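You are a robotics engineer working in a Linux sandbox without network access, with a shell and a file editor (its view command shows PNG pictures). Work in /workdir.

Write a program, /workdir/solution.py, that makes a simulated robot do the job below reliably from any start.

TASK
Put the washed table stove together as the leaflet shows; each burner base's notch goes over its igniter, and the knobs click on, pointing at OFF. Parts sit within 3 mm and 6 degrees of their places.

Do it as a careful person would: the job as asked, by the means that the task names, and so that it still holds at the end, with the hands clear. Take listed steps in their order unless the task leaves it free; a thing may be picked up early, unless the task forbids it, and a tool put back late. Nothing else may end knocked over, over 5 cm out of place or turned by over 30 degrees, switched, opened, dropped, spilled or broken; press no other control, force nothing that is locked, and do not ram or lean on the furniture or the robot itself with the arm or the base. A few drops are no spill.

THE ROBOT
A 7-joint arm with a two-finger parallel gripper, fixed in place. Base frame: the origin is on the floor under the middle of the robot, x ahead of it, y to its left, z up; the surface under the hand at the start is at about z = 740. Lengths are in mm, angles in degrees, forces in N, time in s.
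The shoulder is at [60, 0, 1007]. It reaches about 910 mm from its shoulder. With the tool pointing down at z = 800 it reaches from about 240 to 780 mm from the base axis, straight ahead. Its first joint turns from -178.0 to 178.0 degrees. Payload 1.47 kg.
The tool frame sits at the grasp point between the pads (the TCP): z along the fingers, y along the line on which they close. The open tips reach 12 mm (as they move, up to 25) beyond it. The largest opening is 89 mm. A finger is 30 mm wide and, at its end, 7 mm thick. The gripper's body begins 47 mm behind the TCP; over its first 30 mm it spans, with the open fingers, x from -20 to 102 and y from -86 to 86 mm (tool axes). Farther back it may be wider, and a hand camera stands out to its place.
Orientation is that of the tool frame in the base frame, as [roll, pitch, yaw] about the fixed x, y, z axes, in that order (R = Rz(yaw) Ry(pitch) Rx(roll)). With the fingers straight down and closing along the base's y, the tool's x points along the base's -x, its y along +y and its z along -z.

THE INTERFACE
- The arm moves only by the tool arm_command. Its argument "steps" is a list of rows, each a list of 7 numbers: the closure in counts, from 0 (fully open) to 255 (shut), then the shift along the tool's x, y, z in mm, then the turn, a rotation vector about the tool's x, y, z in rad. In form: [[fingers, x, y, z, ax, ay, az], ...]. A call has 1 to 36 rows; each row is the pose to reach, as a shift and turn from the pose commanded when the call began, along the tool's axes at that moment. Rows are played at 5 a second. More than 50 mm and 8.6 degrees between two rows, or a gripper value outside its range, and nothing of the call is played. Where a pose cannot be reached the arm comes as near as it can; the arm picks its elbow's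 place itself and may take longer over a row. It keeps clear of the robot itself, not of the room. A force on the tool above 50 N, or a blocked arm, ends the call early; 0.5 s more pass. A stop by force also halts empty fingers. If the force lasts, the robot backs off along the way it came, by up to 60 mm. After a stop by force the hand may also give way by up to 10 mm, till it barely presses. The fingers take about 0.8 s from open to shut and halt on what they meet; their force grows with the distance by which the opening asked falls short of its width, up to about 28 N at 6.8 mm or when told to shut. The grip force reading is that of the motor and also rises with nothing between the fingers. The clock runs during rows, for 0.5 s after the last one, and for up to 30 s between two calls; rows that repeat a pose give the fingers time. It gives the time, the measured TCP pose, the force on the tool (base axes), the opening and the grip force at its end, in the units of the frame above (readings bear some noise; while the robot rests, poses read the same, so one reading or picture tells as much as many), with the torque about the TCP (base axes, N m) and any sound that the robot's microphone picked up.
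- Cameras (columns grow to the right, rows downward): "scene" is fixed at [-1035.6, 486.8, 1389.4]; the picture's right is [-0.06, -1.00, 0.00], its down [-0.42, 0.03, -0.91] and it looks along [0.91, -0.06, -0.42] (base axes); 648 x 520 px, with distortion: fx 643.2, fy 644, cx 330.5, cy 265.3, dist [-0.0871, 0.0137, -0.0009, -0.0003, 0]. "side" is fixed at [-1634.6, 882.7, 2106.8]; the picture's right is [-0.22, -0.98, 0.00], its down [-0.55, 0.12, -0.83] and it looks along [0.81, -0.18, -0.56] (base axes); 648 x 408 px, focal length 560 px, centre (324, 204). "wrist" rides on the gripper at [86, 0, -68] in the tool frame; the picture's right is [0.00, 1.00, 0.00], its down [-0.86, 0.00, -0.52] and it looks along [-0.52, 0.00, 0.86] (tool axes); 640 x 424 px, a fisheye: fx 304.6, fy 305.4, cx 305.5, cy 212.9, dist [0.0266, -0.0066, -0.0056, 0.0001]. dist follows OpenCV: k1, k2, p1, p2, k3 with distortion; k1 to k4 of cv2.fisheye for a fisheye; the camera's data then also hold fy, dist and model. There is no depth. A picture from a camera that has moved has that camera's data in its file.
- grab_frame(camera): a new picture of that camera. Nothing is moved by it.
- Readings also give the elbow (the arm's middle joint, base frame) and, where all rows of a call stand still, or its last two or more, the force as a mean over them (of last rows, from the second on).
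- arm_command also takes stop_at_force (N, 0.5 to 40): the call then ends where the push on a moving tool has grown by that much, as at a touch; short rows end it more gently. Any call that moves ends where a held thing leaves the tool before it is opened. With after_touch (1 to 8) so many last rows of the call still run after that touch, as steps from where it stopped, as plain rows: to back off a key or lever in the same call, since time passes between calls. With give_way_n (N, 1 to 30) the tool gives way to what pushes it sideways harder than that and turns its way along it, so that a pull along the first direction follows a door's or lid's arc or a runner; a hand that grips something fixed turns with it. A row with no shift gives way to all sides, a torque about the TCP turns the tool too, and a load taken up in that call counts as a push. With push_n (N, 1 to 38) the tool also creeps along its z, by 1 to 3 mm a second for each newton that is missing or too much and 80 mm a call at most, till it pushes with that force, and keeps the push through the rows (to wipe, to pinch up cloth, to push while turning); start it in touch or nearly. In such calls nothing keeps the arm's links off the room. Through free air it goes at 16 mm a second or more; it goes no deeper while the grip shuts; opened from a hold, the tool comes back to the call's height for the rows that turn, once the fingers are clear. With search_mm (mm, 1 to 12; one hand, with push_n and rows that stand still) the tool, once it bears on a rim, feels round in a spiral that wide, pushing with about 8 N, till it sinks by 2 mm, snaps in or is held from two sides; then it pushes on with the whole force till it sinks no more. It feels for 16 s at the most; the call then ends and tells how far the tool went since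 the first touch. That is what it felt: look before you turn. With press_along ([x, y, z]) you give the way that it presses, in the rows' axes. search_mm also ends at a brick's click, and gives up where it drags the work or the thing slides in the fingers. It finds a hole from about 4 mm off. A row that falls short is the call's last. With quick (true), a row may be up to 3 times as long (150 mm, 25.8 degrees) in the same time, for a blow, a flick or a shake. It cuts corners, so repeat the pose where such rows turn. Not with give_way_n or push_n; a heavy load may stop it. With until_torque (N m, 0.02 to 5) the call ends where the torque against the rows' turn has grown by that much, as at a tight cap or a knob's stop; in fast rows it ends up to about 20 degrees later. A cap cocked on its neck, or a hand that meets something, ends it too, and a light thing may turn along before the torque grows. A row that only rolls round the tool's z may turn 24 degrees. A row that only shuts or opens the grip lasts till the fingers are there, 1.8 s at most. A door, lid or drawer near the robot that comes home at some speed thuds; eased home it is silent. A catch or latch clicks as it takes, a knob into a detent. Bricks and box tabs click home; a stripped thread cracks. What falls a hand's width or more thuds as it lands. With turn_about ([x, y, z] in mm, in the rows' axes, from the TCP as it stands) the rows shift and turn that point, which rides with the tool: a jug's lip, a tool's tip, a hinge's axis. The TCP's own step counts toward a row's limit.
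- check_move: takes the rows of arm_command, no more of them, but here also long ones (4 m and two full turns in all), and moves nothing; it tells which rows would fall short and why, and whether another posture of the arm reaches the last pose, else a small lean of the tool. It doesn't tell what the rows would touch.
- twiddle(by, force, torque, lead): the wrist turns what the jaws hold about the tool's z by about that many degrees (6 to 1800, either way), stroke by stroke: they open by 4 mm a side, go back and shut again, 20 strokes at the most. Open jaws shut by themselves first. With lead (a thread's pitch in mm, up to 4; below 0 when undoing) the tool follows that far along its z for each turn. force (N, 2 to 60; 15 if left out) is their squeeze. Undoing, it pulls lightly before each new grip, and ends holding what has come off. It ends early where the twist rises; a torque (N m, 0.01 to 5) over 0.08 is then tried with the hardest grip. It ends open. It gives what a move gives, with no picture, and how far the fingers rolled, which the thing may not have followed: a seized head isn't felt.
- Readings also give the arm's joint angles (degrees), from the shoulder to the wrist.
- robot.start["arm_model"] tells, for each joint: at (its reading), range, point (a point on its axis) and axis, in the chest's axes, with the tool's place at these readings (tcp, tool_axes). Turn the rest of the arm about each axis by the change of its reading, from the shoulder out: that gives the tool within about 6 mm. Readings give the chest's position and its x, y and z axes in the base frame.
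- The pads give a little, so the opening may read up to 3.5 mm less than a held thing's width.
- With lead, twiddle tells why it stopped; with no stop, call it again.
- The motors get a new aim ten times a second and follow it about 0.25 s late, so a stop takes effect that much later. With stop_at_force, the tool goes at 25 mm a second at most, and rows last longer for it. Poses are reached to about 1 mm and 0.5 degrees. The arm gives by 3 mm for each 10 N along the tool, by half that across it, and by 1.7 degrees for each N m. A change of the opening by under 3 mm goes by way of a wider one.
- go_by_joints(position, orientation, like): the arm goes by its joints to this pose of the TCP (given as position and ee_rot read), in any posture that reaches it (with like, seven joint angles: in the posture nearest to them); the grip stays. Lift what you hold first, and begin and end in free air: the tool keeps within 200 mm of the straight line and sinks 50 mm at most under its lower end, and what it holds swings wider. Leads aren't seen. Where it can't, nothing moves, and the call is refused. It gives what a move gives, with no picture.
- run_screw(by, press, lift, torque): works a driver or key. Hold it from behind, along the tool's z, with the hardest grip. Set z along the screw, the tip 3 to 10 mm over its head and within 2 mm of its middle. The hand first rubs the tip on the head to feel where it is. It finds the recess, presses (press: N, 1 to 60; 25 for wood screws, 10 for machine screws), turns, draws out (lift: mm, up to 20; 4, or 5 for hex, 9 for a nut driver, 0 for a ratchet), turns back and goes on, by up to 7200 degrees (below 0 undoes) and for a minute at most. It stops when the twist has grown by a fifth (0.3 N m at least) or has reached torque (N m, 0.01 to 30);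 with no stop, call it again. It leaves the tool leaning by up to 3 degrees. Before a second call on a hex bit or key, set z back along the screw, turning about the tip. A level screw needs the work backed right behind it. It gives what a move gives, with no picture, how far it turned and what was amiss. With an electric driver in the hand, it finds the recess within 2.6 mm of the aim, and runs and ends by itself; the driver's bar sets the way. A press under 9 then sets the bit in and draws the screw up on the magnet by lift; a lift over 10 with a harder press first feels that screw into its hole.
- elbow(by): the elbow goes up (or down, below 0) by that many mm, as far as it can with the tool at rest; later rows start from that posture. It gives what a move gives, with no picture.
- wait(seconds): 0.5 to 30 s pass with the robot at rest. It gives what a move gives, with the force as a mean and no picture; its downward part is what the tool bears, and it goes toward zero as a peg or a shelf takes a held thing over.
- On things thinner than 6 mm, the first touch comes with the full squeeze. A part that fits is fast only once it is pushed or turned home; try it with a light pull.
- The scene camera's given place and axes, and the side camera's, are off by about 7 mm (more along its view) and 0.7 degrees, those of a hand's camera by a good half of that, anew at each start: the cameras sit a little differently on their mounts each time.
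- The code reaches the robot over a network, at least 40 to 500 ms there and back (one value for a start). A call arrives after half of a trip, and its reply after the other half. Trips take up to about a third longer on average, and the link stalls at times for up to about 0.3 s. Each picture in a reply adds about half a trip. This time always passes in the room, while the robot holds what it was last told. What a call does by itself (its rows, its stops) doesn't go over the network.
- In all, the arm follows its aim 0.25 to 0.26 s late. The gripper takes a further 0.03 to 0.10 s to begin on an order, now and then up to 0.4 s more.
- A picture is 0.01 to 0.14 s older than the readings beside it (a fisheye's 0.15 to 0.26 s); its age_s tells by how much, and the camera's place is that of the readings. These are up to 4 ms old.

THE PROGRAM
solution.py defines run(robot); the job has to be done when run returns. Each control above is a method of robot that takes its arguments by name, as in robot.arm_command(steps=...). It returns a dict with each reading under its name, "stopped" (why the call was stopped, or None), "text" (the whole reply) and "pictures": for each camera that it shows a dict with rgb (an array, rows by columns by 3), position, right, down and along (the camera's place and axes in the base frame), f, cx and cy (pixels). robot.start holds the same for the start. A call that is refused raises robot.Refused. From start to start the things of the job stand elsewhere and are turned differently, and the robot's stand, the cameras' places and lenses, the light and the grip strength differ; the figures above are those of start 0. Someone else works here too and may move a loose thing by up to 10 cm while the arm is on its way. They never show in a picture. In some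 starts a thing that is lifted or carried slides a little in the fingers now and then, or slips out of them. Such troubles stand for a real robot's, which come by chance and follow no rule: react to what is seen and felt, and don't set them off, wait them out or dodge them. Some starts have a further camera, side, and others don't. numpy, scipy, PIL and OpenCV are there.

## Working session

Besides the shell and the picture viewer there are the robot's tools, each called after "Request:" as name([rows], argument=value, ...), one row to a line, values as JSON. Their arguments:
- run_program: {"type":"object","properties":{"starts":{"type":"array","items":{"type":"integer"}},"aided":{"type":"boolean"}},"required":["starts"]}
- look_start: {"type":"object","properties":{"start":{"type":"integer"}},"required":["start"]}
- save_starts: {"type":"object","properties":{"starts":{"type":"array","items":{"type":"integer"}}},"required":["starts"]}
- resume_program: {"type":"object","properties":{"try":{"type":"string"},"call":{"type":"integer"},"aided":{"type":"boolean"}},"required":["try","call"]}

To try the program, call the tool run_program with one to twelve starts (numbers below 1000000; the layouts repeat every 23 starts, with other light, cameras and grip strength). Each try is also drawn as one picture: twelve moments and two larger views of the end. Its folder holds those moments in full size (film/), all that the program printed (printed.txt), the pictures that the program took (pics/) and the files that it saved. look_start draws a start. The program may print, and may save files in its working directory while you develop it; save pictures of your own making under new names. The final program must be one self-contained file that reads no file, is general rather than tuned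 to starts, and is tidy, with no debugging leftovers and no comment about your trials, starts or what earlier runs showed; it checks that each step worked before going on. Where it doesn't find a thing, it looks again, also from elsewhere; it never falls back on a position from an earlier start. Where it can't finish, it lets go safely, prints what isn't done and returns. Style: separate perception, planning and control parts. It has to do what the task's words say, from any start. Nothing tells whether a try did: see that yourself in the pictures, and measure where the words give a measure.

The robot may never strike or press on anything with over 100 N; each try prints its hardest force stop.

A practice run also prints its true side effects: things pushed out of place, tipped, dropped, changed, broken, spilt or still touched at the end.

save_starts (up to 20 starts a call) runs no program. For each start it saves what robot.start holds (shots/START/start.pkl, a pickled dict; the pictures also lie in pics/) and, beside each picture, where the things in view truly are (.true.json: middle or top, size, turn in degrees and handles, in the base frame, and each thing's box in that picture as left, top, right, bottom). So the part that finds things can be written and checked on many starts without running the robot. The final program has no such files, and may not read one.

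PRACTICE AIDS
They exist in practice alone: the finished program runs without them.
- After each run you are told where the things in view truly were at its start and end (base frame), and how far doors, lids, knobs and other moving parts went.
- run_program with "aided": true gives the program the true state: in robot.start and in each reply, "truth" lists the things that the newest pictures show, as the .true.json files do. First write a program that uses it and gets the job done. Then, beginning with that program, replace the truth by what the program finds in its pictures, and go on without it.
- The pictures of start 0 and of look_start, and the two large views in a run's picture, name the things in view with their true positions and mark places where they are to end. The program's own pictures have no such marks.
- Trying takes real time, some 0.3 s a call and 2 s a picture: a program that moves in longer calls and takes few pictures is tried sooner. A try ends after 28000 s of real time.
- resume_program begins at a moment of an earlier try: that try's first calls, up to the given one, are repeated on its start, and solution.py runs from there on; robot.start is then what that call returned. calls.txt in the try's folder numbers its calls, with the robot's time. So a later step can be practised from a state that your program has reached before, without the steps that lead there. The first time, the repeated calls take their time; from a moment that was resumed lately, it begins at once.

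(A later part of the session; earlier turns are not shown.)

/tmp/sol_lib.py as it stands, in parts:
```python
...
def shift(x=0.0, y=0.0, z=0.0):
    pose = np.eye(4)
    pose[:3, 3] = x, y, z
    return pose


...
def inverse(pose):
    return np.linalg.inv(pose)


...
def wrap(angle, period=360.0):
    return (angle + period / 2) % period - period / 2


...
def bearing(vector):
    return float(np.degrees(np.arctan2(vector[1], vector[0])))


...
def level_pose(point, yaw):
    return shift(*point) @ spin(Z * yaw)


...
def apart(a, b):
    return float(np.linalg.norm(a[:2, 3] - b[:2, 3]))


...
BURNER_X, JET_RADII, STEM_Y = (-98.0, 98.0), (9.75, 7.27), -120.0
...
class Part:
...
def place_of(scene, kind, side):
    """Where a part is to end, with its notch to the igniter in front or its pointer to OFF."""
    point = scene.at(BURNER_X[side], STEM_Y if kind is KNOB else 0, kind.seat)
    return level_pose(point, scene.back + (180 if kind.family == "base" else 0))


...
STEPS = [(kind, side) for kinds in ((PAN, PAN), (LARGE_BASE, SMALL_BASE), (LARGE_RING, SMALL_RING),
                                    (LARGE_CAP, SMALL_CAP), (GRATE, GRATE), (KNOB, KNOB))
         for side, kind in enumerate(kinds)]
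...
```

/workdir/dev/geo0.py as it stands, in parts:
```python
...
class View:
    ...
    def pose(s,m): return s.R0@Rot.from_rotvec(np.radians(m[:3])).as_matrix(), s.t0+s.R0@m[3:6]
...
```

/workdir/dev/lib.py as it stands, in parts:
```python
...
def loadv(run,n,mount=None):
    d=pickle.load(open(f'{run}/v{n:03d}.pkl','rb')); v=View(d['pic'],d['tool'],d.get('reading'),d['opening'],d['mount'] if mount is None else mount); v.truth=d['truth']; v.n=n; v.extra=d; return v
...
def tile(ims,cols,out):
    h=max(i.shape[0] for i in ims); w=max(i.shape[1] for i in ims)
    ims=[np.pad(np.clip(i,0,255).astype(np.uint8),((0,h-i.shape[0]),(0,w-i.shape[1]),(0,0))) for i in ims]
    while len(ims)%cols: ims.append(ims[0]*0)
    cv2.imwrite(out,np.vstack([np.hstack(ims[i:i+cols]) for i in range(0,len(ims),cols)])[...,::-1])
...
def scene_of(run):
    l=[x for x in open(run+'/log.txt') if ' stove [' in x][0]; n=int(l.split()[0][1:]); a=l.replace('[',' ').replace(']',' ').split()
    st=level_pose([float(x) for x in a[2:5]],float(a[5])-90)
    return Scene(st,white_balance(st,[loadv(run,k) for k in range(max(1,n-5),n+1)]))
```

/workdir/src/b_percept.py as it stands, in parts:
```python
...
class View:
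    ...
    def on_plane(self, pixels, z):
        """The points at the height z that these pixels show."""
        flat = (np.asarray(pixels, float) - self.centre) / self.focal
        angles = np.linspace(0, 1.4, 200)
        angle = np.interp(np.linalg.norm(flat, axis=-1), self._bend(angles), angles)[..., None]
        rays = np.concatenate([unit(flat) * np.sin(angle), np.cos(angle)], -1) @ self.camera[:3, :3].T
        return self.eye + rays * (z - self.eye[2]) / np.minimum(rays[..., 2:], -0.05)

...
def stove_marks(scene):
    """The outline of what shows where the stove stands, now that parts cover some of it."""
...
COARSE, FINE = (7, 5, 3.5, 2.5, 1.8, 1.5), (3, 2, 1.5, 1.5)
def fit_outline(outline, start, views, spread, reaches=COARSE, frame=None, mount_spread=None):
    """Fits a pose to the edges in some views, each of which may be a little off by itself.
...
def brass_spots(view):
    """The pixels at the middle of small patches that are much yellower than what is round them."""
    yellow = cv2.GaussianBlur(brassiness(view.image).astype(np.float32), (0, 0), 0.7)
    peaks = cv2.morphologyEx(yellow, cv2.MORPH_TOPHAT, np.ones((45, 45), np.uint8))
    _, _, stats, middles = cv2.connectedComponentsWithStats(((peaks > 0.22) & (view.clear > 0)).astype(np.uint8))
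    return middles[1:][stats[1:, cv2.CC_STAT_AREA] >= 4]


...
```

```bash
cd /workdir; sed -n '560,750p' src/b_percept.py; cd dev; cat > t53.py <<'EOF'
from lib import *
run='/workdir/runs/041_start8'
tile([loadv(run,n).image for n in (114,116,118,120)],2,'/tmp/a.png')
for n in (111,114,115,116,117,120,130,145):
    print(n,[(t['centre'],t['yaw']) for t in loadv(run,n).truth or [] if t['name']=='table stove'])
EOF
python3 t53.py
```

```text
    turn, offset = np.unravel_index(contrast.argmax(), contrast.shape)
    tilt = np.degrees(np.cross(Z, offsets[offset]) / (KNOB.height - 6))
    return pose @ shift(z=6) @ spin(tilt) @ shift(z=-6) @ spin(Z * yaws[turn])


def looks_right(kind, view, pose, white):
    """Whether the colours at this pose are those of such a part."""
    if kind is GRATE:
        return True
    around = np.percentile(top_colours(view, pose, (kind.radius + 8, kind.radius + 16), 0).mean(1), 80)
    if kind is KNOB:
        skirt = np.median(top_colours(view, pose, (11, 15), KNOB_SKIRT).mean(1))
        stripe = view.colours(view.project(apply(pose, grid((4, 8, 12), (0,), KNOB_STRIPE)))).mean()
        return skirt < 1.1 * around and stripe > 1.4 * skirt + 15
    radii, z = {"pan": ((34, 42, 48), 1.5), "base": ((kind.bore + 7, kind.radius - 3), BASE_BODY),
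                "ring": ((kind.bore + 2.5, kind.radius - 2.5), kind.height),
                "cap": ((3, 0.4 * kind.radius, 0.75 * kind.radius), kind.height)}[kind.family]
    colours = top_colours(view, pose, radii, z)
    brass, teal, glare = is_brass(colours, white), is_teal(colours, white), is_glare(colours)
    if kind.family == "ring":
        return brass.mean() > 0.2 and (brass | glare).mean() > 0.7
    if kind.family == "cap":
        grey = colours.mean(1)
        dark = np.median(grey) < 1.35 * around and np.percentile(grey, 20) < 135
        return dark and brass.mean() < 0.1 and teal.mean() < 0.15 and glare.mean() < 0.25
    return brass.mean() < 0.3 and teal.mean() < 0.25


def loose_spread(kind):
    """How far a part may be from where one view first shows it."""
    tilt = {"pan": 5, "grate": 3, "base": 6}.get(kind.family, 10)
    return 6, 6, 5, tilt, tilt, 8 if kind.period else 0.01


def fit_part(kind, pose, views, spread, reaches=COARSE):
    return fit_outline(outline_of(kind), pose, views, spread, reaches, pose @ shift(z=0.7 * kind.height))


def first_guesses(kinds, view, middle, half, floor):
    """Level poses, standing on the height `floor`, at which the kinds' main edges show."""
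    chart = Chart(view, middle, half, floor + 11)
    for kind in kinds:
        if kind is GRATE:
            charts = [Chart(view, middle, half, floor + z) for z in (3, PRONG_HEIGHT)]
            lines = [each.dark_lines() for each in charts]
            yaws = np.arange(0, 90, 3.0)
            scores = np.array([sum(share * each.wires(dark, apply(spin(Z * yaw), GRATE_WIRES[first::4]))
                                   for share, each, dark, first in zip((0.6, 0.4), charts, lines, (0, 3))) for yaw in yaws])
            for peak in chart.peaks(scores.max(0), 0.33, 3):
                yield kind, level_pose((*chart.points[peak][:2], floor), yaws[scores[:, peak[0], peak[1]].argmax()])
            continue
        score = chart.circles(kind.radius - (kind is PAN))
        if kind.family == "ring":
            score = (score + chart.circles(kind.bore)) / 2
        for peak in chart.peaks(score, 0.36, 8):
            yield kind, shift(*chart.points[peak][:2], floor)


def spot_parts(kinds, view, middle, half, floor, white):
    """The parts of these kinds that one view shows within a square of the plane at the height `floor`."""
    parts = []
    for kind, pose in first_guesses(kinds, view, middle, half, floor):
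        if kind is KNOB:
            pose = turned_to_pointer(view, pose)
        if not looks_right(kind, view, pose, white):
            continue
        reaches = np.maximum(np.array((4, 3, 2, 1.5, 1, 1)) / view.mm_per_pixel(pose[:3, 3]), 1.5).round(1)
        if kind.family == "base":
            pose = fit_part(kind, pose, [view], loose_spread(kind)[:5] + (0.01,), reaches[:3]).pose
            pose = turned_to_notch(kind, view, pose)
        fit = fit_part(kind, pose, [view], loose_spread(kind), reaches)
        if fit.support > 0.6 and fit.seen > 0.55 and looks_right(kind, view, fit.pose, white):
            sight = unit(view.eye - fit.pose[:3, 3])
            parts.append(Part(kind, fit.pose, fit.support - 0.3 * (1 - fit.seen) - 0.3 * (1 - sight[2])))
    return parts


def overlap(a, b):
    if (a.kind is GRATE) != (b.kind is GRATE):
        return False
    return apart(a.pose, b.pose) < 0.6 * (a.kind.radius + b.kind.radius)


def distinct(parts):
    """Of candidates that claim the same place, the best."""
    kept = []
    for part in sorted(parts, key=lambda part: -part.support - 0.15 * (part.kind is PAN)):
        if not any(overlap(part, other) for other in kept):
            kept.append(part)
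    return kept


def parts_on_table(scene, view, middle=None, half=None):
    """The loose parts that one view shows on the table and the boards."""
    if middle is None:
        middle, half = view.eye, min(1.05 * (view.eye[2] - scene.table), 340)
    parts = spot_parts(list(filter(scene.still_loose, KINDS)), view, middle, half, scene.table + 5, scene.white)
    return distinct([part for part in parts if scene.could_be_loose(part) and not scene.over_stove(part.middle)])


def parts_on_stove(scene, view, kind):
    """The parts of one kind that lie on the stove without having been put in place."""
    parts = []
    for floor in (3, 14, 26) if kind.radius < 40 else (5,):
        parts += spot_parts([kind], view, scene.at(0, -26), 215, scene.top + floor, scene.white)
    return distinct([part for part in parts if scene.could_be_loose(part) and scene.over_stove(part.middle)])


# ======================================================================================
# Perception: a part from close by
# ======================================================================================


def refit(part, view, white):
    """The part as one close view shows it near where it was, or None."""
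    near = spot_parts([part.kind], view, part.middle, part.kind.radius + 45, part.pose[2, 3], white)
    fit = fit_part(part.kind, part.pose, [view], loose_spread(part.kind))
    if fit.seen > 0.55 and fit.support > 0.6 and looks_right(part.kind, view, fit.pose, white):
        near.append(Part(part.kind, fit.pose, fit.support))
    near = [other for other in near if apart(other.pose, part.pose) < 25]
    return max(near, key=lambda other: other.support, default=None)


def fit_resting(scene, part, views):
    """Fits a part to some views, flat on the table, a board or the stove unless they show otherwise."""
    kind = part.kind
    free = fit_part(kind, part.pose, views, loose_spread(kind), (12,) + COARSE)
    floor = min((scene.table, scene.table + BOARD_HEIGHT, scene.top), key=lambda z: abs(z - free.pose[2, 3]))
    start = level_pose((*apply(free.pose, Z * 0.7 * kind.height)[:2], floor), tilt_and_yaw(free.pose)[1])
    flat = fit_part(kind, start, views, (2, 2, 0.05, 0.05, 0.05, 3 if kind.period else 0.01), FINE)
    return flat if abs(free.pose[2, 3] - floor) < 2.5 and flat.support > free.support - 0.08 else free


def fit_held(kind, view, hand, spread, reaches=FINE, drop=0.0):
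    """Fits the part between the pads; `spread` is in the tool's axes, about the pads."""
    pads = view.tool @ shift(z=tip_reach(view.opening) - 5)
    return fit_outline(outline_of(kind), shift(z=-drop) @ view.tool @ inverse(hand), [view], spread, reaches, pads)


def hand_after_closing(kind, view, hand):
    """The tool's pose in the part's frame once the pads have closed on it and pushed it between them."""
    fit = fit_held(kind, view, hand, (1, 1.5, 0.3, 0.7, 0.7, 2 if kind.period else 1), (5,) + FINE)
    log(' closed', dev_rel(view.tool, hand, fit)) #DBG
    if fit.support > 0.55 and fit.seen > 0.4:
        return inverse(fit.pose) @ view.tool
    return hand_after_carrying(kind, view, hand)


def turned_in_hand(kind, view, pose):
    """The held part turned to where the sides of its notch or stripe show, if they have clearly moved."""
    def share(turn):
        turned = pose @ spin(Z * turn)
        samples = outline_of(kind)(apply(inverse(turned), view.eye))
        sides = samples[np.abs(samples[:, 3]) > 0.9999]
        offsets, _, _, found = match_edges(view, placed(sides[np.abs(sides[:, 1]) < 4], turned), 1.5)
        return (found & (np.abs(offsets) < 1.2)).mean()

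    shares = {turn: share(turn) for turn in range(-24, 25)}
    turn = max(shares, key=lambda turn: shares[turn] - 0.005 * abs(turn))
    log(' turned', turn, shares[turn], shares[0]) #DBG
    return pose @ spin(Z * turn) if shares[turn] > max(0.55, shares[0] + 0.33 + 0.005 * abs(turn)) else pose


def hand_after_carrying(kind, view, hand):
    """The tool's pose in the part's frame, which may have slid down, swung or turned."""
    swing = 4 if kind.radius > 40 else 1.5
    spread = (0.6, 0.6, 2, 3 if kind is GRATE else 1, swing, {"base": 0.2, "knob": 3}.get(kind.family, 1.5))
    best = -np.inf, None
    for drop, reaches in [(0, FINE)] + [(drop, (4,) + FINE) for drop in (2.5, 5, 7.5, 10)] + [(0, (14, 10) + COARSE)]:
        fit = fit_held(kind, view, hand, np.multiply(spread, 3 if reaches[0] > 4 else 1), reaches, drop)
        merit = fit.support - 0.01 * drop - 0.1 * (reaches[0] > 4)
        best = max(best, (merit, fit), key=lambda pair: pair[0])
        if best[0] > 0.75:
            break
    log(' hover', dev_rel(view.tool, hand, best[1]), view.opening) #DBG
    pose = best[1].pose if best[1].support > 0.5 else view.tool @ inverse(hand)
    return inverse(turned_in_hand(kind, view, pose) if kind.period == 360 else pose) @ view.tool


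def fit_placed(part, place, views):
    """Fits a part that has been set down, both from where it was let go and from its place."""
    spread = (3, 3, 3, 4, 4, 5 if part.kind.period else 0.01)
    starts = part.pose, level_pose(place[:3, 3], tilt_and_yaw(part.pose)[1])
    return max((fit_part(part.kind, start, views, spread) for start in starts), key=lambda fit: fit.support)


def is_seated(kind, pose, seat):
    miss = inverse(seat) @ pose
    turned = abs(wrap(tilt_and_yaw(miss)[1], kind.period)) if kind.period else 0
    level = tilt_of(miss) < min(4.5, 120 / kind.radius)
    return level and np.linalg.norm(miss[:2, 3]) < 2.4 and abs(miss[2, 3]) < 1.9 and turned < 5
111 [([433.0, -407.0, 783.0], -133.0)]
114 [([433.0, -407.0, 783.0], -133.0)]
115 [([433.0, -407.0, 783.0], -133.0)]
116 [([433.0, -407.0, 783.0], -133.0)]
117 [([433.0, -407.0, 783.0], -133.0)]
120 [([433.0, -407.0, 783.0], -133.0)]
130 [([433.0, -407.0, 783.0], -133.0)]
145 [([433.0, -407.0, 783.0], -133.0)]
```

View /tmp/a.png

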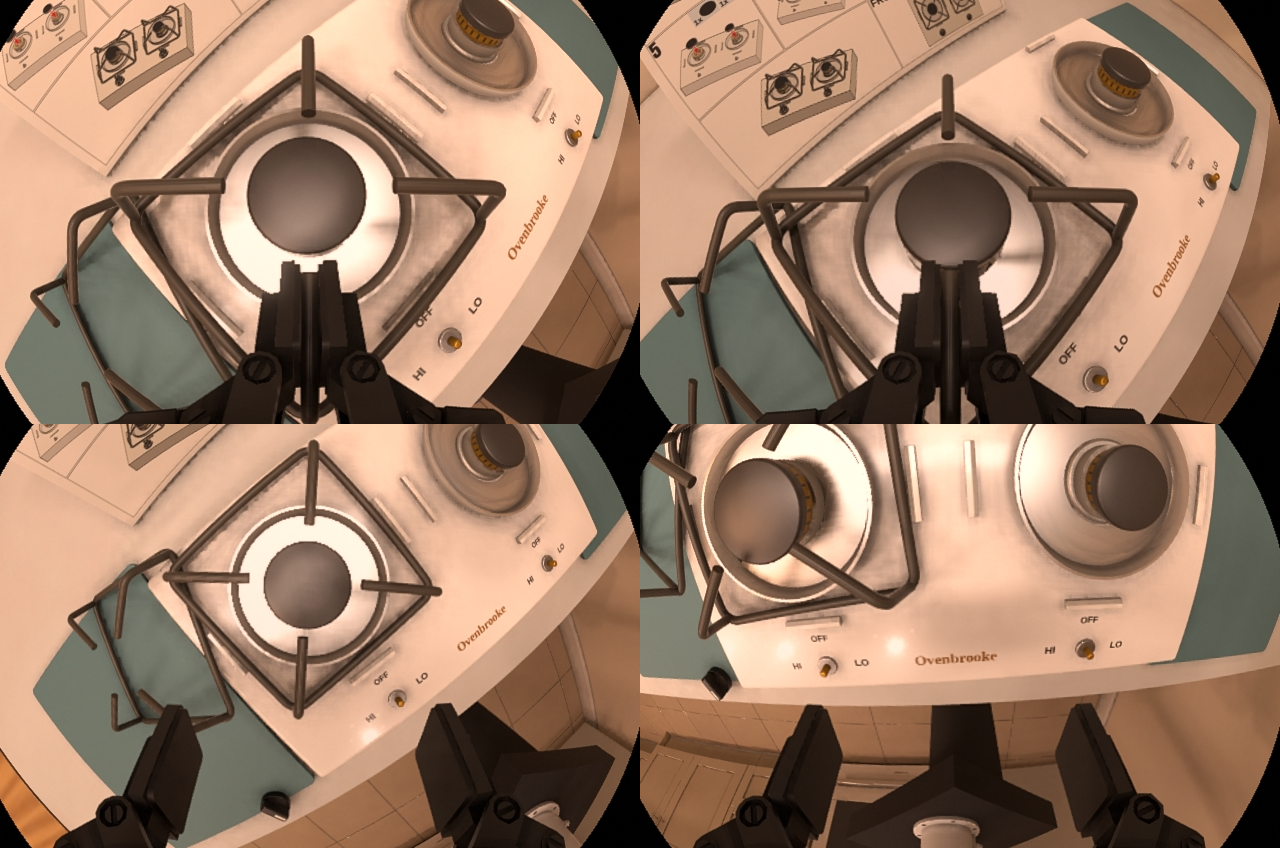

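```bash
cd /workdir/runs; grep -H -E "left the tool|slipped out" */printed.txt | sed 's#/printed.txt:Trouble with##; s/the arm was stopped in//; s/; the commanded.*//' | cut -c1-120; grep -H "lost at" */log.txt | cut -c1-140; cd ../dev; cat > t53.py <<'EOF'
from lib import *
run='/workdir/runs/041_start8'
last=None
for n in range(0,112):
    t=[(t['centre'],t['yaw']) for t in loadv(run,n).truth or [] if t['name']=='table stove']
    if t and t!=last: print(n,t); last=t
EOF
python3 t53.py; grep -E "^v(68|69) " ../runs/041_start8/texts.txt | cut -c1-420
```

```text
017_start57 the right wire grate:  row 8: the held thing left the tool
021_start10 the left drip pan:  row 9: the held thing left the tool
021_start10 the right small flame ring:  row 3: the held thing left the tool
021_start19 the left drip pan: it has slipped out.
021_start19 the left wire grate:  row 9: the held thing left the tool
022_start10 the left large burner cap: it has slipped out.
022_start10 the right wire grate:  row 7: the held thing left the tool
022_start30 the left large burner cap:  row 1: the held thing left the tool
022_start31 the left large burner base:  row 8: the held thing left the tool
024_start31 the left large flame ring:  row 9: the held thing left the tool
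024_start31 the right small flame ring: it has slipped out.
024_start31 the right small flame ring:  row 8: the held thing left the tool
026_start120 the right small flame ring: it has slipped out.
026_start125 the right small flame ring:  row 16: the held thing left the tool
027_start133 the left large flame ring:  row 3: the held thing left the tool
027_start134 the left large burner base:  row 8: the held thing left the tool
027_start136 the left large burner base:  row 4: the held thing left the tool
029_start130 the left large burner base:  row 4: the held thing left the tool
030_start229 the left large burner cap:  row 3: the held thing left the tool
031_start300 the right small burner cap: it has slipped out.
031_start302 the right wire grate:  row 14: the held thing left the tool
031_start306 the right small burner base:  row 8: the held thing left the tool
031_start314 the left large burner base:  row 8: the held thing left the tool
031_start319 the left large flame ring:  row 7: the held thing left the tool
031_start321 the right drip pan: it has slipped out.
032_start308 the right drip pan:  row 7: the held thing left the tool
032_start310 the left large burner cap:  row 8: the held thing left the tool
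032_start311 the right small burner cap:  row 7: the held thing left the tool
034_start307 the left drip pan:  row 13: the held thing left the tool
035_start440 the left drip pan: it has slipped out.
035_start440 the right drip pan: it has slipped out.
035_start444 the right small flame ring:  row 8: the held thing left the tool
035_start447 the right drip pan: it has slipped out.
035_start448 the right small flame ring:  row 9: the held thing left the tool
036_start459 the right small burner cap:  row 9: the held thing left the tool
041_start2 the right wire grate:  row 15: the held thing left the tool
041_start8 the left wire grate:  row 14: the held thing left the tool
017_start57/log.txt:v70  lost at [284.2 49.0 73.6] from [407.9 78.8 -58.0]
021_start10/log.txt:v14  lost at [-203.9 -52.5 32.6] from [-411.8 -161.3 -58.0]
021_start10/log.txt:v52  lost at [127.3 -198.6 -50.2] from [127.0 -197.8 -66.0]
021_start19/log.txt:v14  lost at [-453.2 -115.5 -25.7] from [-454.8 -114.2 -58.0]
021_start19/log.txt:v67  lost at [-214.0 26.9 74.0] from [-401.7 69.8 -58.0]
022_start10/log.txt:v57  lost at [-259.2 101.1 -40.2] from [-259.0 100.8 -58.0]
022_start10/log.txt:v79  lost at [395.6 66.5 75.4] from [492.4 86.8 -62.9]
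022_start30/log.txt:v53  lost at [-258.5 100.0 -39.5] from [-259.2 100.1 -58.0]
022_start31/log.txt:v28  lost at [-95.6 -1.5 34.1] from [-259.1 -66.8 -58.0]
024_start31/log.txt:v40  lost at [-98.3 -0.59 38.0] from [-132.3 -195.6 -66.0]
024_start31/log.txt:v53  lost at [257.7 16.8 -42.8] from [259.1 16.3 -58.0]
024_start31/log.txt:v57  lost at [204.3 12.6 38.5] from [257.8 18.0 -58.0]
025_start31/log.txt:v58  lost at [-258.2 -66.9 -30.3] from [-259.0 -66.6 -58.0]
029_start130/log.txt:v28  lost at [-258.5 -66.9 -29.7] from [-259.1 -67.3 -58.0]
030_start229/log.txt:v52  lost at [-258.5 100.8 -41.5] from [-258.9 100.7 -58.0]
041_start2/log.txt:v70  lost at [96.1 -1.4 25.8] from [397.0 149.8 -58.0]
041_start8/log.txt:v68  lost at [-97.9 -0.06 23.7] from [-400.2 52.3 -58.0]
0 [([431.0, -403.0, 783.0], -135.0)]
70 [([433.0, -407.0, 783.0], -133.0)]
v68 rows 3 {} | time_s: 368.4 | position: [813.6, -172.1, 819.0] | ee_rot: [-160.5, -39.9, 0.2] | wrist_force: [-1.3, -0.1, 0.7] | torque: [-0.17, 0.01, -0.16] | grip_width: 7.5 | grasp_force: 25.1 | joint angles: [-30.2, 57.1, 19.0, 70.7, 36.6, 30.3, -59.1]
v68 rows 14 {} | time_s: 372.4 | position: [564.3, -343.3, 877.4] | ee_rot: [-166.8, -38.1, -9.4] | wrist_force: [-0.1, -0.1, -0.7] | mean force: [-1.02, -0.9, 3.71] | torque: [-0.01, -0.03, 0.0] | grip_width: 0.0 | grasp_force: 18.6 | joint angles: [-55.7, 22.5, 16.6, 113.3, 54.5, 30.9, -81.4] | stopped in row 14: the held thing left the tool; the commanded pose is now the measured one
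v68 rows 3 {} | time_s: 373.5 | position: [564.3, -343.3, 877.4] | ee_rot: [-166.8, -38.1, -9.4] | wrist_force: [0.2, 0.0, 0.0] | mean force: [-0.09, 0.48, 0.07] | torque: [0.0, 0.01, -0.02] | grip_width: 0.0 | grasp_force: 18.7 | joint angles: [-55.7, 22.5, 16.6, 113.3, 54.5, 30.9, -81.4]
v68 rows 3 {} | time_s: 375.1 | position: [564.4, -343.3, 877.4] | ee_rot: [-166.8, -38.1, -9.4] | wrist_force: [-0.1, -0.2, 0.4] | mean force: [0.08, -0.08, 0.04] | torque: [-0.03, 0.0, 0.03] | grip_width: 22.7 | grasp_force: 0.0 | joint angles: [-55.7, 22.5, 16.6, 113.3, 54.5, 30.9, -81.4]
v68 rows 8 {} | time_s: 377.4 | position: [467.1, -311.2, 956.4] | ee_rot: [-179.8, -20.0, -37.5] | wrist_force: [-0.3, -0.2, 0.2] | mean force: [-0.35, -0.04, 0.06] | torque: [0.02, 0.03, -0.01] | grip_width: 87.8 | grasp_force: 0.1 | joint angles: [-41.5, -3.4, 4.0, 129.7, 0.7, 33.8, -0.4]
v69 rows 14 {} | time_s: 384.9 | position: [533.3, -320.1, 933.8] | ee_rot: [179.7, 0.2, 46.7] | wrist_force: [-10.3, 0.4, 7.4] | mean force: [-9.71, 0.31, 5.97] | torque: [-0.11, -0.08, -3.01] | grip_width: 89.6 | grasp_force: 3.6 | joint angles: [-41.3, 21.0, 8.7, 95.5, -3.7, 63.5, -78.3]
v69 rows 21 {} | time_s: 389.7 | position: [503.2, -372.1, 926.6] | ee_rot: [-179.9, 0.5, -106.4] | wrist_force: [-0.5, 0.6, 1.2] | torque: [-0.01, -0.09, 0.0] | grip_width: 88.0 | grasp_force: 0.0 | joint angles: [-29.3, 23.4, -13.1, 93.5, 6.3, 64.0, 62.3]
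v69 rows 15 {} | time_s: 393.4 | position: [708.2, -156.1, 954.2] | ee_rot: [179.9, -19.4, -13.8] | wrist_force: [-1.0, 0.2, 0.2] | mean force: [0.51, -0.03, -0.08] | torque: [-0.01, 0.0, 0.0] | grip_width: 87.5 | grasp_force: 0.0 | joint angles: [-18.6, 25.5, 6.1, 91.8, -4.1, 43.4, 2.8]
```

```bash
cd /workdir/dev; cat > t53.py <<'EOF'
from lib import *
ims=[loadv('/workdir/runs/041_start8',n).image for n in (68,69,70)]+[loadv('/workdir/runs/041_start2',n).image for n in (70,71,72)]
tile([cv2.resize(i,None,fx=0.75,fy=0.75,interpolation=cv2.INTER_AREA) for i in ims],3,'/tmp/a.png')
for r,ns in (('8',(67,68,69,70)),('2',(69,70,71,72))):
  for n in ns: print(r,n,[(t['centre'],t['yaw'],t['tilt']) for t in loadv('/workdir/runs/041_start'+r,n).truth or [] if t['name']=='wire grate'])
EOF
python3 t53.py; grep -E "^v(70) " ../runs/041_start2/texts.txt | cut -c1-330
```

```text
8 67 [([764.0, -170.0, 773.0], -135.0, 0), ([203.0, -825.0, 770.0], -6.0, 4)]
8 68 [([766.0, -182.0, 773.0], -122.0, 0), ([203.0, -825.0, 770.0], -6.0, 4)]
8 69 [([533.0, -306.0, 884.0], -123.0, 90), ([203.0, -825.0, 770.0], -6.0, 4)]
8 70 [([658.0, -260.0, 801.0], -149.0, 23), ([203.0, -825.0, 770.0], -6.0, 4)]
2 69 [([228.0, 537.0, 831.0], -137.0, 0), ([678.0, 281.0, 773.0], 143.0, 0)]
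2 70 [([228.0, 537.0, 831.0], -137.0, 0), ([678.0, 293.0, 773.0], 130.0, 0)]
2 71 [([228.0, 537.0, 831.0], -137.0, 0), ([502.0, 375.0, 808.0], 13.0, 131)]
2 72 [([228.0, 537.0, 831.0], -137.0, 0), ([502.0, 375.0, 808.0], 13.0, 131)]
v70 rows 3 {} | time_s: 441.6 | position: [726.4, 290.8, 819.0] | ee_rot: [160.1, -40.2, 8.2] | wrist_force: [0.3, 0.5, -2.1] | torque: [0.06, -0.07, -0.01] | grip_width: 6.8 | grasp_force: 26.9 | joint angles: [42.8, 48.4, -18.3, 84.7, -47.6, 29.2, 71.3]
v70 rows 15 {} | time_s: 445.7 | position: [404.4, 391.3, 881.7] | ee_rot: [165.7, -45.7, 8.4] | wrist_force: [-0.6, -0.9, -0.5] | mean force: [0.33, 1.26, -0.67] | torque: [-0.05, -0.04, -0.03] | grip_width: 0.0 | grasp_force: 22.6 | joint angles: [70.6, 12.6, -7.9, 125.5, -65.3, 49.1, 109.1] | stopped in row 15: the held thing
v70 rows 3 {} | time_s: 447.0 | position: [404.6, 391.2, 881.6] | ee_rot: [165.7, -45.7, 8.4] | wrist_force: [0.7, -0.8, 0.5] | mean force: [-0.14, -0.03, 0.08] | torque: [-0.01, 0.03, -0.03] | grip_width: 0.0 | grasp_force: 22.2 | joint angles: [70.5, 12.6, -7.9, 125.5, -65.3, 49.1, 109.1]
v70 rows 3 {} | time_s: 448.7 | position: [404.6, 391.2, 881.7] | ee_rot: [165.7, -45.7, 8.4] | wrist_force: [0.0, -0.4, 0.0] | mean force: [-0.24, -0.16, 0.16] | torque: [0.03, 0.02, -0.02] | grip_width: 22.6 | grasp_force: 0.1 | joint angles: [70.5, 12.6, -7.9, 125.5, -65.3, 49.1, 109.1]
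v70 rows 11 {} | time_s: 451.7 | position: [325.3, 349.4, 955.7] | ee_rot: [179.8, -20.0, 52.6] | wrist_force: [-0.5, 0.3, -0.3] | mean force: [-0.18, -0.15, -0.07] | torque: [0.0, -0.03, -0.03] | grip_width: 87.8 | grasp_force: 0.1 | joint angles: [72.8, -18.7, -19.7, 143.8, -11.5, 34.3, 8.8]
```

View /tmp/a.png

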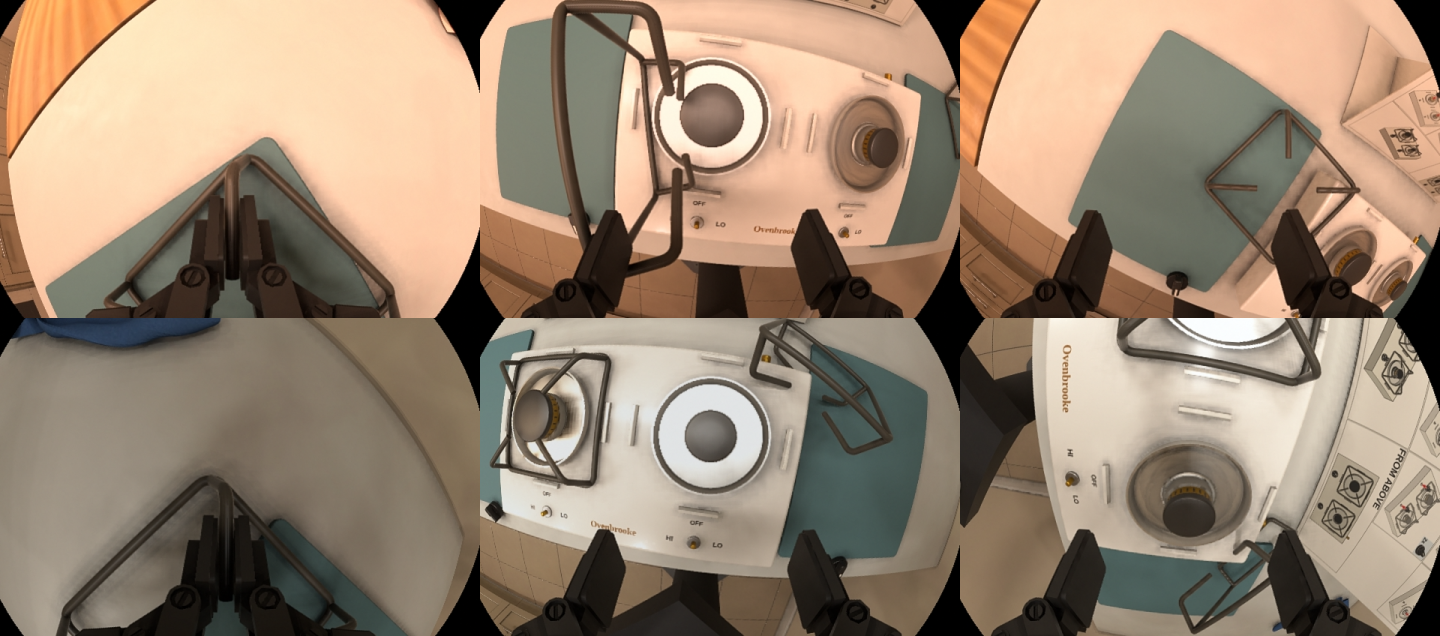

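```bash
cd /workdir/runs; grep -h " marks " */log.txt | awk '{print $(NF-1)}' | sort -n | tr '\n' ' '; echo; cd ../dev; cat > t54.py <<'EOF'
from lib import *
run='/workdir/runs/041_start8'; sc=scene_of(run)
for k,side in STEPS[:8]: sc.parts.append(Part(k,place_of(sc,k,side),side=side))
view=loadv(run,120); view.scene=sc; scene=sc
guesses = [scene.stove]
for a, b in itertools.permutations(view.on_plane(brass_spots(view), scene.top + 8), 2):
    if abs(np.linalg.norm(b - a) - (BURNER_X[1] - BURNER_X[0])) < 5:
        guesses.append(level_pose((a + b) / 2 - 8 * Z, bearing(b - a)) @ shift(y=-STEM_Y))
for guess in guesses:
    if apart(guess, scene.stove) < 110 and abs(wrap(bearing(guess[:3, 1]) - scene.back)) < 45:
        fit = fit_outline(stove_marks(scene), guess, [view], (4, 4, 0.02, 0.02, 0.02, 2), (4,) + FINE)
        print((inverse(scene.stove) @ fit.pose)[:3, 3], wrap(bearing(fit.pose[:3, 1]) - scene.back), fit.support, fit.seen)
EOF
python3 t54.py; sed -n '/^class Chart/,/^def top_colours/p' ../src/b_percept.py; grep -n "roll" ../src/*.py | grep -v "unroll\|arm.roll"
```

```text
0.23 0.56 0.62 0.79 0.86 0.86 0.89 0.89 0.89 0.89 0.89 0.90 0.90 0.90 0.90 0.91 0.91 0.91 0.91 0.91 0.92 0.92 0.92 0.92 0.92 0.92 0.92 0.93 0.93 0.93 0.93 0.93 0.93 0.93 0.93 0.93 0.94 0.94 0.94 0.94 0.94 0.94 0.94 0.95 0.95 0.95 0.95 0.95 0.95 0.95 0.95 0.95 0.95 0.95 0.96 0.96 0.96 0.96 0.96 0.96 0.96 0.96 0.96 0.96 0.96 0.96 0.97 0.97 0.97 0.97 0.97 0.97 0.97 0.97 0.97 0.97 0.97 0.97 0.97 0.98 0.98 0.98 0.98 0.98 0.98 0.98 0.98 0.98 0.98 0.98 0.98 0.98 0.98 0.98 0.98 0.98 0.98 0.98 0.98 0.98 0.99 0.99 0.99 0.99 0.99 0.99 0.99 0.99 0.99 0.99 0.99 0.99 0.99 0.99 0.99 0.99 0.99 0.99 0.99 0.99 0.99 0.99 1.00 1.00 1.00 1.00 1.00 1.00 1.00 1.00 1.00 1.00 1.00 1.00 1.00 1.00 1.00 1.00 1.00 
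[-0.48  0.56 -0.  ] -0.0015815800241796296 0.25 1.0
[61.82 37.18  0.  ] -24.19492496843793 0.62 1.0
[ 0.63  4.45 -0.  ] 1.8194113045052802 0.9795918367346939 1.0
class Chart:
    """A view redrawn as a map of the level plane at the height z, and the edges' directions in it."""

    STEP = 1.25

    def __init__(self, view, middle, half, z):
        steps = np.arange(-half, half + 0.1, self.STEP)
        self.points = grid(middle[0] + steps, middle[1] + steps, z)
        pixels = view.project(self.points)
        self.shown = cv2.erode(view.shows(pixels).astype(np.uint8), np.ones((3, 3), np.uint8)).astype(np.float32)
        self.image = cv2.GaussianBlur(view.colours(pixels), (0, 0), 0.9)
        dx, dy = (cv2.Sobel(self.image, cv2.CV_32F, *order) / 8 for order in ((1, 0), (0, 1)))
        weight = self.shown / ((dx * dx + dy * dy).sum(2) + 30)
        self.doubled = (dx * dx - dy * dy).sum(2) * weight, 2 * (dx * dy).sum(2) * weight

    @staticmethod
    def _match(image, kernel):
        return cv2.filter2D(image, -1, kernel.astype(np.float32), borderType=cv2.BORDER_CONSTANT)

    def _kernel_axes(self, radius):
        steps = np.arange(-int(radius / self.STEP) - 3, int(radius / self.STEP) + 4) * self.STEP
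        return np.meshgrid(steps, steps)

    def circles(self, radius):
        """For each place, how much of a circle round it lies on edges."""
        x, y = self._kernel_axes(radius)
        band, angle = np.exp(-(np.hypot(x, y) - radius) ** 2), 2 * np.arctan2(y, x)
        band /= band.sum()
        score = self._match(self.doubled[0], band * np.cos(angle)) + self._match(self.doubled[1], band * np.sin(angle))
        return score / np.maximum(self._match(self.shown, band), 0.7)

    def dark_lines(self):
        grey = self.image @ np.float32(OFF_DARK)
        closed = cv2.morphologyEx(grey, cv2.MORPH_CLOSE, cv2.getStructuringElement(cv2.MORPH_ELLIPSE, (13, 13)))
        return cv2.GaussianBlur(np.clip((closed - grey) / (0.3 * closed + 10), 0, 1) * self.shown, (0, 0), 1.0)

    def wires(self, lines, segments):
        """For each place, how much of these segments round it lies on dark lines."""
        x, _ = self._kernel_axes(GRATE.radius)
        kernel = np.zeros(x.shape, np.float32)
        for ends in segments[:, :, :2] / self.STEP + len(x) // 2:
            cv2.line(kernel, *(tuple(int(round(c)) for c in end) for end in ends), 1.0)
        return self._match(lines, kernel / kernel.sum())

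    def peaks(self, score, least, most):
        rows, columns = np.nonzero((score >= cv2.dilate(score, np.ones((17, 17), np.uint8))) & (score > least))
        order = np.argsort(-score[rows, columns])[:most]
        return list(zip(rows[order], columns[order]))


def top_colours(view, pose, radii, z):
../src/b_percept.py:545:    within = np.mean([np.roll(red, k) for k in range(-half, half + 1)], axis=0)
../src/b_percept.py:546:    beside = np.array([np.roll(red, half + 4), np.roll(red, -half - 4)])
../src/c_plan.py:8:def tool_pose(point, yaw, lean=0.0, roll=0.0):
../src/c_plan.py:10:    return level_pose(point, yaw) @ spin(-lean * Y) @ spin(roll * X) @ TOOL_DOWN
../src/c_plan.py:182:def pad_on(point, yaw, lean, roll, width, depth, along=0.0):
../src/c_plan.py:184:    return tool_pose(point, yaw, lean, roll) @ shift(x=-along, z=depth - tip_reach(width))
../src/c_plan.py:205:        rolls = (0, 10, -10, 20, -20)
../src/c_plan.py:206:        return [Grasp(pad_on(radial(yaw) * 52 + PRONG_HEIGHT * Z, yaw + turn, lean, roll, 2 * WIRE, 20), 2 * WIRE, 16,
../src/c_plan.py:207:                      0.06 * np.hypot(lean, roll) + (turn == 0) + LAST_RESORT * (lean > 20))
../src/c_plan.py:208:                for yaw, turn, lean, roll in itertools.product((45, 135, 225, 315), (180, 0), rolls + (30, 40), rolls)]
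../src/c_plan.py:298:        """Poses high above the table: where the upper arm is upright and can roll on the spot, and farther out."""
../src/d_control.py:45:    def roll(self):
../src/d_control.py:46:        """How far the upper arm has rolled from the posture with the elbow up."""
../src/d_control.py:141:        if self.roll > 40:
../src/e_job.py:55:        """Brings the arm back to its usual posture; rolled over, its first joint is soon at its end."""
```

```bash
cd /workdir; cat dev/x_slip.py; sed -n '/^def board_points/,/^class Chart/p' src/b_percept.py; grep -n "Chart(\|spot_parts(\|first_guesses(\|parts_on_stove(\|parts_on_table(" src/*.py; for r in 017_start57 021_start19 022_start10 031_start302; do echo $r; grep -A6 "wire grate" runs/$r/printed.txt | cut -c1-150; done
```

```text
def run(robot):
    job=Job(robot); arm=job.arm; job.begin(); sc=job.scene
    kinds=[KNOB,SMALL_CAP,LARGE_CAP,SMALL_BASE,LARGE_BASE]; n=0; out=[]
    for i in range(45):
        if not kinds: break
        kind=kinds[i%len(kinds)]; side=0 if 'large' in kind.name else 1
        try:
            part,view=job.locate(kind,side)
            t=min([t for t in _TRUTH[0] if t['name']==kind.name],key=lambda t:np.linalg.norm(part.middle-t['centre']))
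            if t['tilt']>45: kinds.remove(kind); continue
            job.planner.tried.clear(); job.take(part,job.approach(part,side,view)); job.missed.clear(); n+=1
            h=job.hold; seat=job.planner.landing(kind,seat_of(sc,kind,side),h.grasp,h.grasp.hand,Room(sc,part))[1]
            job.travel(raised(seat@h.hand,30)); job.check_hold(); job.put_back()
        except Trouble as e:
            held=job.hold is not None; z=arm.tool[2,3]; job.free_hand()
            print(i,kind.name,str(e)[:30],'z %.0f'%z,[(t['centre'],t['tilt']) for t in _TRUTH[0] if t['name']==kind.name])
        except Stuck as e:
            print(i,e); kinds.remove(kind); job.missed.clear()
    print('carries',n)
def board_points(scene, views, middle):
    """Points of the drying boards round a place."""
    steps = np.arange(-90, 91, 3.0)
    points = grid(middle[0] + steps, middle[1] + steps, scene.table + BOARD_HEIGHT)
    teal = np.zeros(points.shape[:2], np.uint8)
    for view in views:
        pixels = view.project(points)
        teal |= is_teal(view.colours(pixels), scene.white) & view.shows(pixels)
    return points[cv2.morphologyEx(teal, cv2.MORPH_OPEN, np.ones((2, 2), np.uint8)) > 0]


class Chart:
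src/b_percept.py:598:def first_guesses(kinds, view, middle, half, floor):
src/b_percept.py:600:    chart = Chart(view, middle, half, floor + 11)
src/b_percept.py:603:            charts = [Chart(view, middle, half, floor + z) for z in (3, PRONG_HEIGHT)]
src/b_percept.py:618:def spot_parts(kinds, view, middle, half, floor, white):
src/b_percept.py:621:    for kind, pose in first_guesses(kinds, view, middle, half, floor):
src/b_percept.py:652:def parts_on_table(scene, view, middle=None, half=None):
src/b_percept.py:656:    parts = spot_parts(list(filter(scene.still_loose, KINDS)), view, middle, half, scene.table + 5, scene.white)
src/b_percept.py:660:def parts_on_stove(scene, view, kind):
src/b_percept.py:664:        parts += spot_parts([kind], view, scene.at(0, -26), 215, scene.top + floor, scene.white)
src/b_percept.py:675:    near = spot_parts([part.kind], view, part.middle, part.kind.radius + 45, part.pose[2, 3], white)
src/e_job.py:157:            self.note_parts(parts_on_table(self.scene, view), wanted)
src/e_job.py:167:                found = parts_on_table(scene, view, point, 150 + kind.radius)
src/e_job.py:169:                    found += parts_on_stove(scene, view, kind)
src/e_job.py:185:                self.note_parts(parts_on_stove(scene, view, kind) if view else [], kind)
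src/e_job.py:198:            others = [other for other in parts_on_table(scene, view, seen.middle, 110 + kind.radius) if other.support > 0.6]
017_start57
Trouble with the right wire grate: the arm was stopped in row 8: the held thing left the tool; the commanded pose is now the measured one.
The stove is put together.
021_start19
Trouble with the left wire grate: the arm was stopped in row 9: the held thing left the tool; the commanded pose is now the measured one.
The stove is put together.
022_start10
Trouble with the right wire grate: the arm was stopped in row 7: the held thing left the tool; the commanded pose is now the measured one.
The stove is put together.
031_start302
Trouble with the right wire grate: the arm was stopped in row 14: the held thing left the tool; the commanded pose is now the measured one.
The stove is put together.
```

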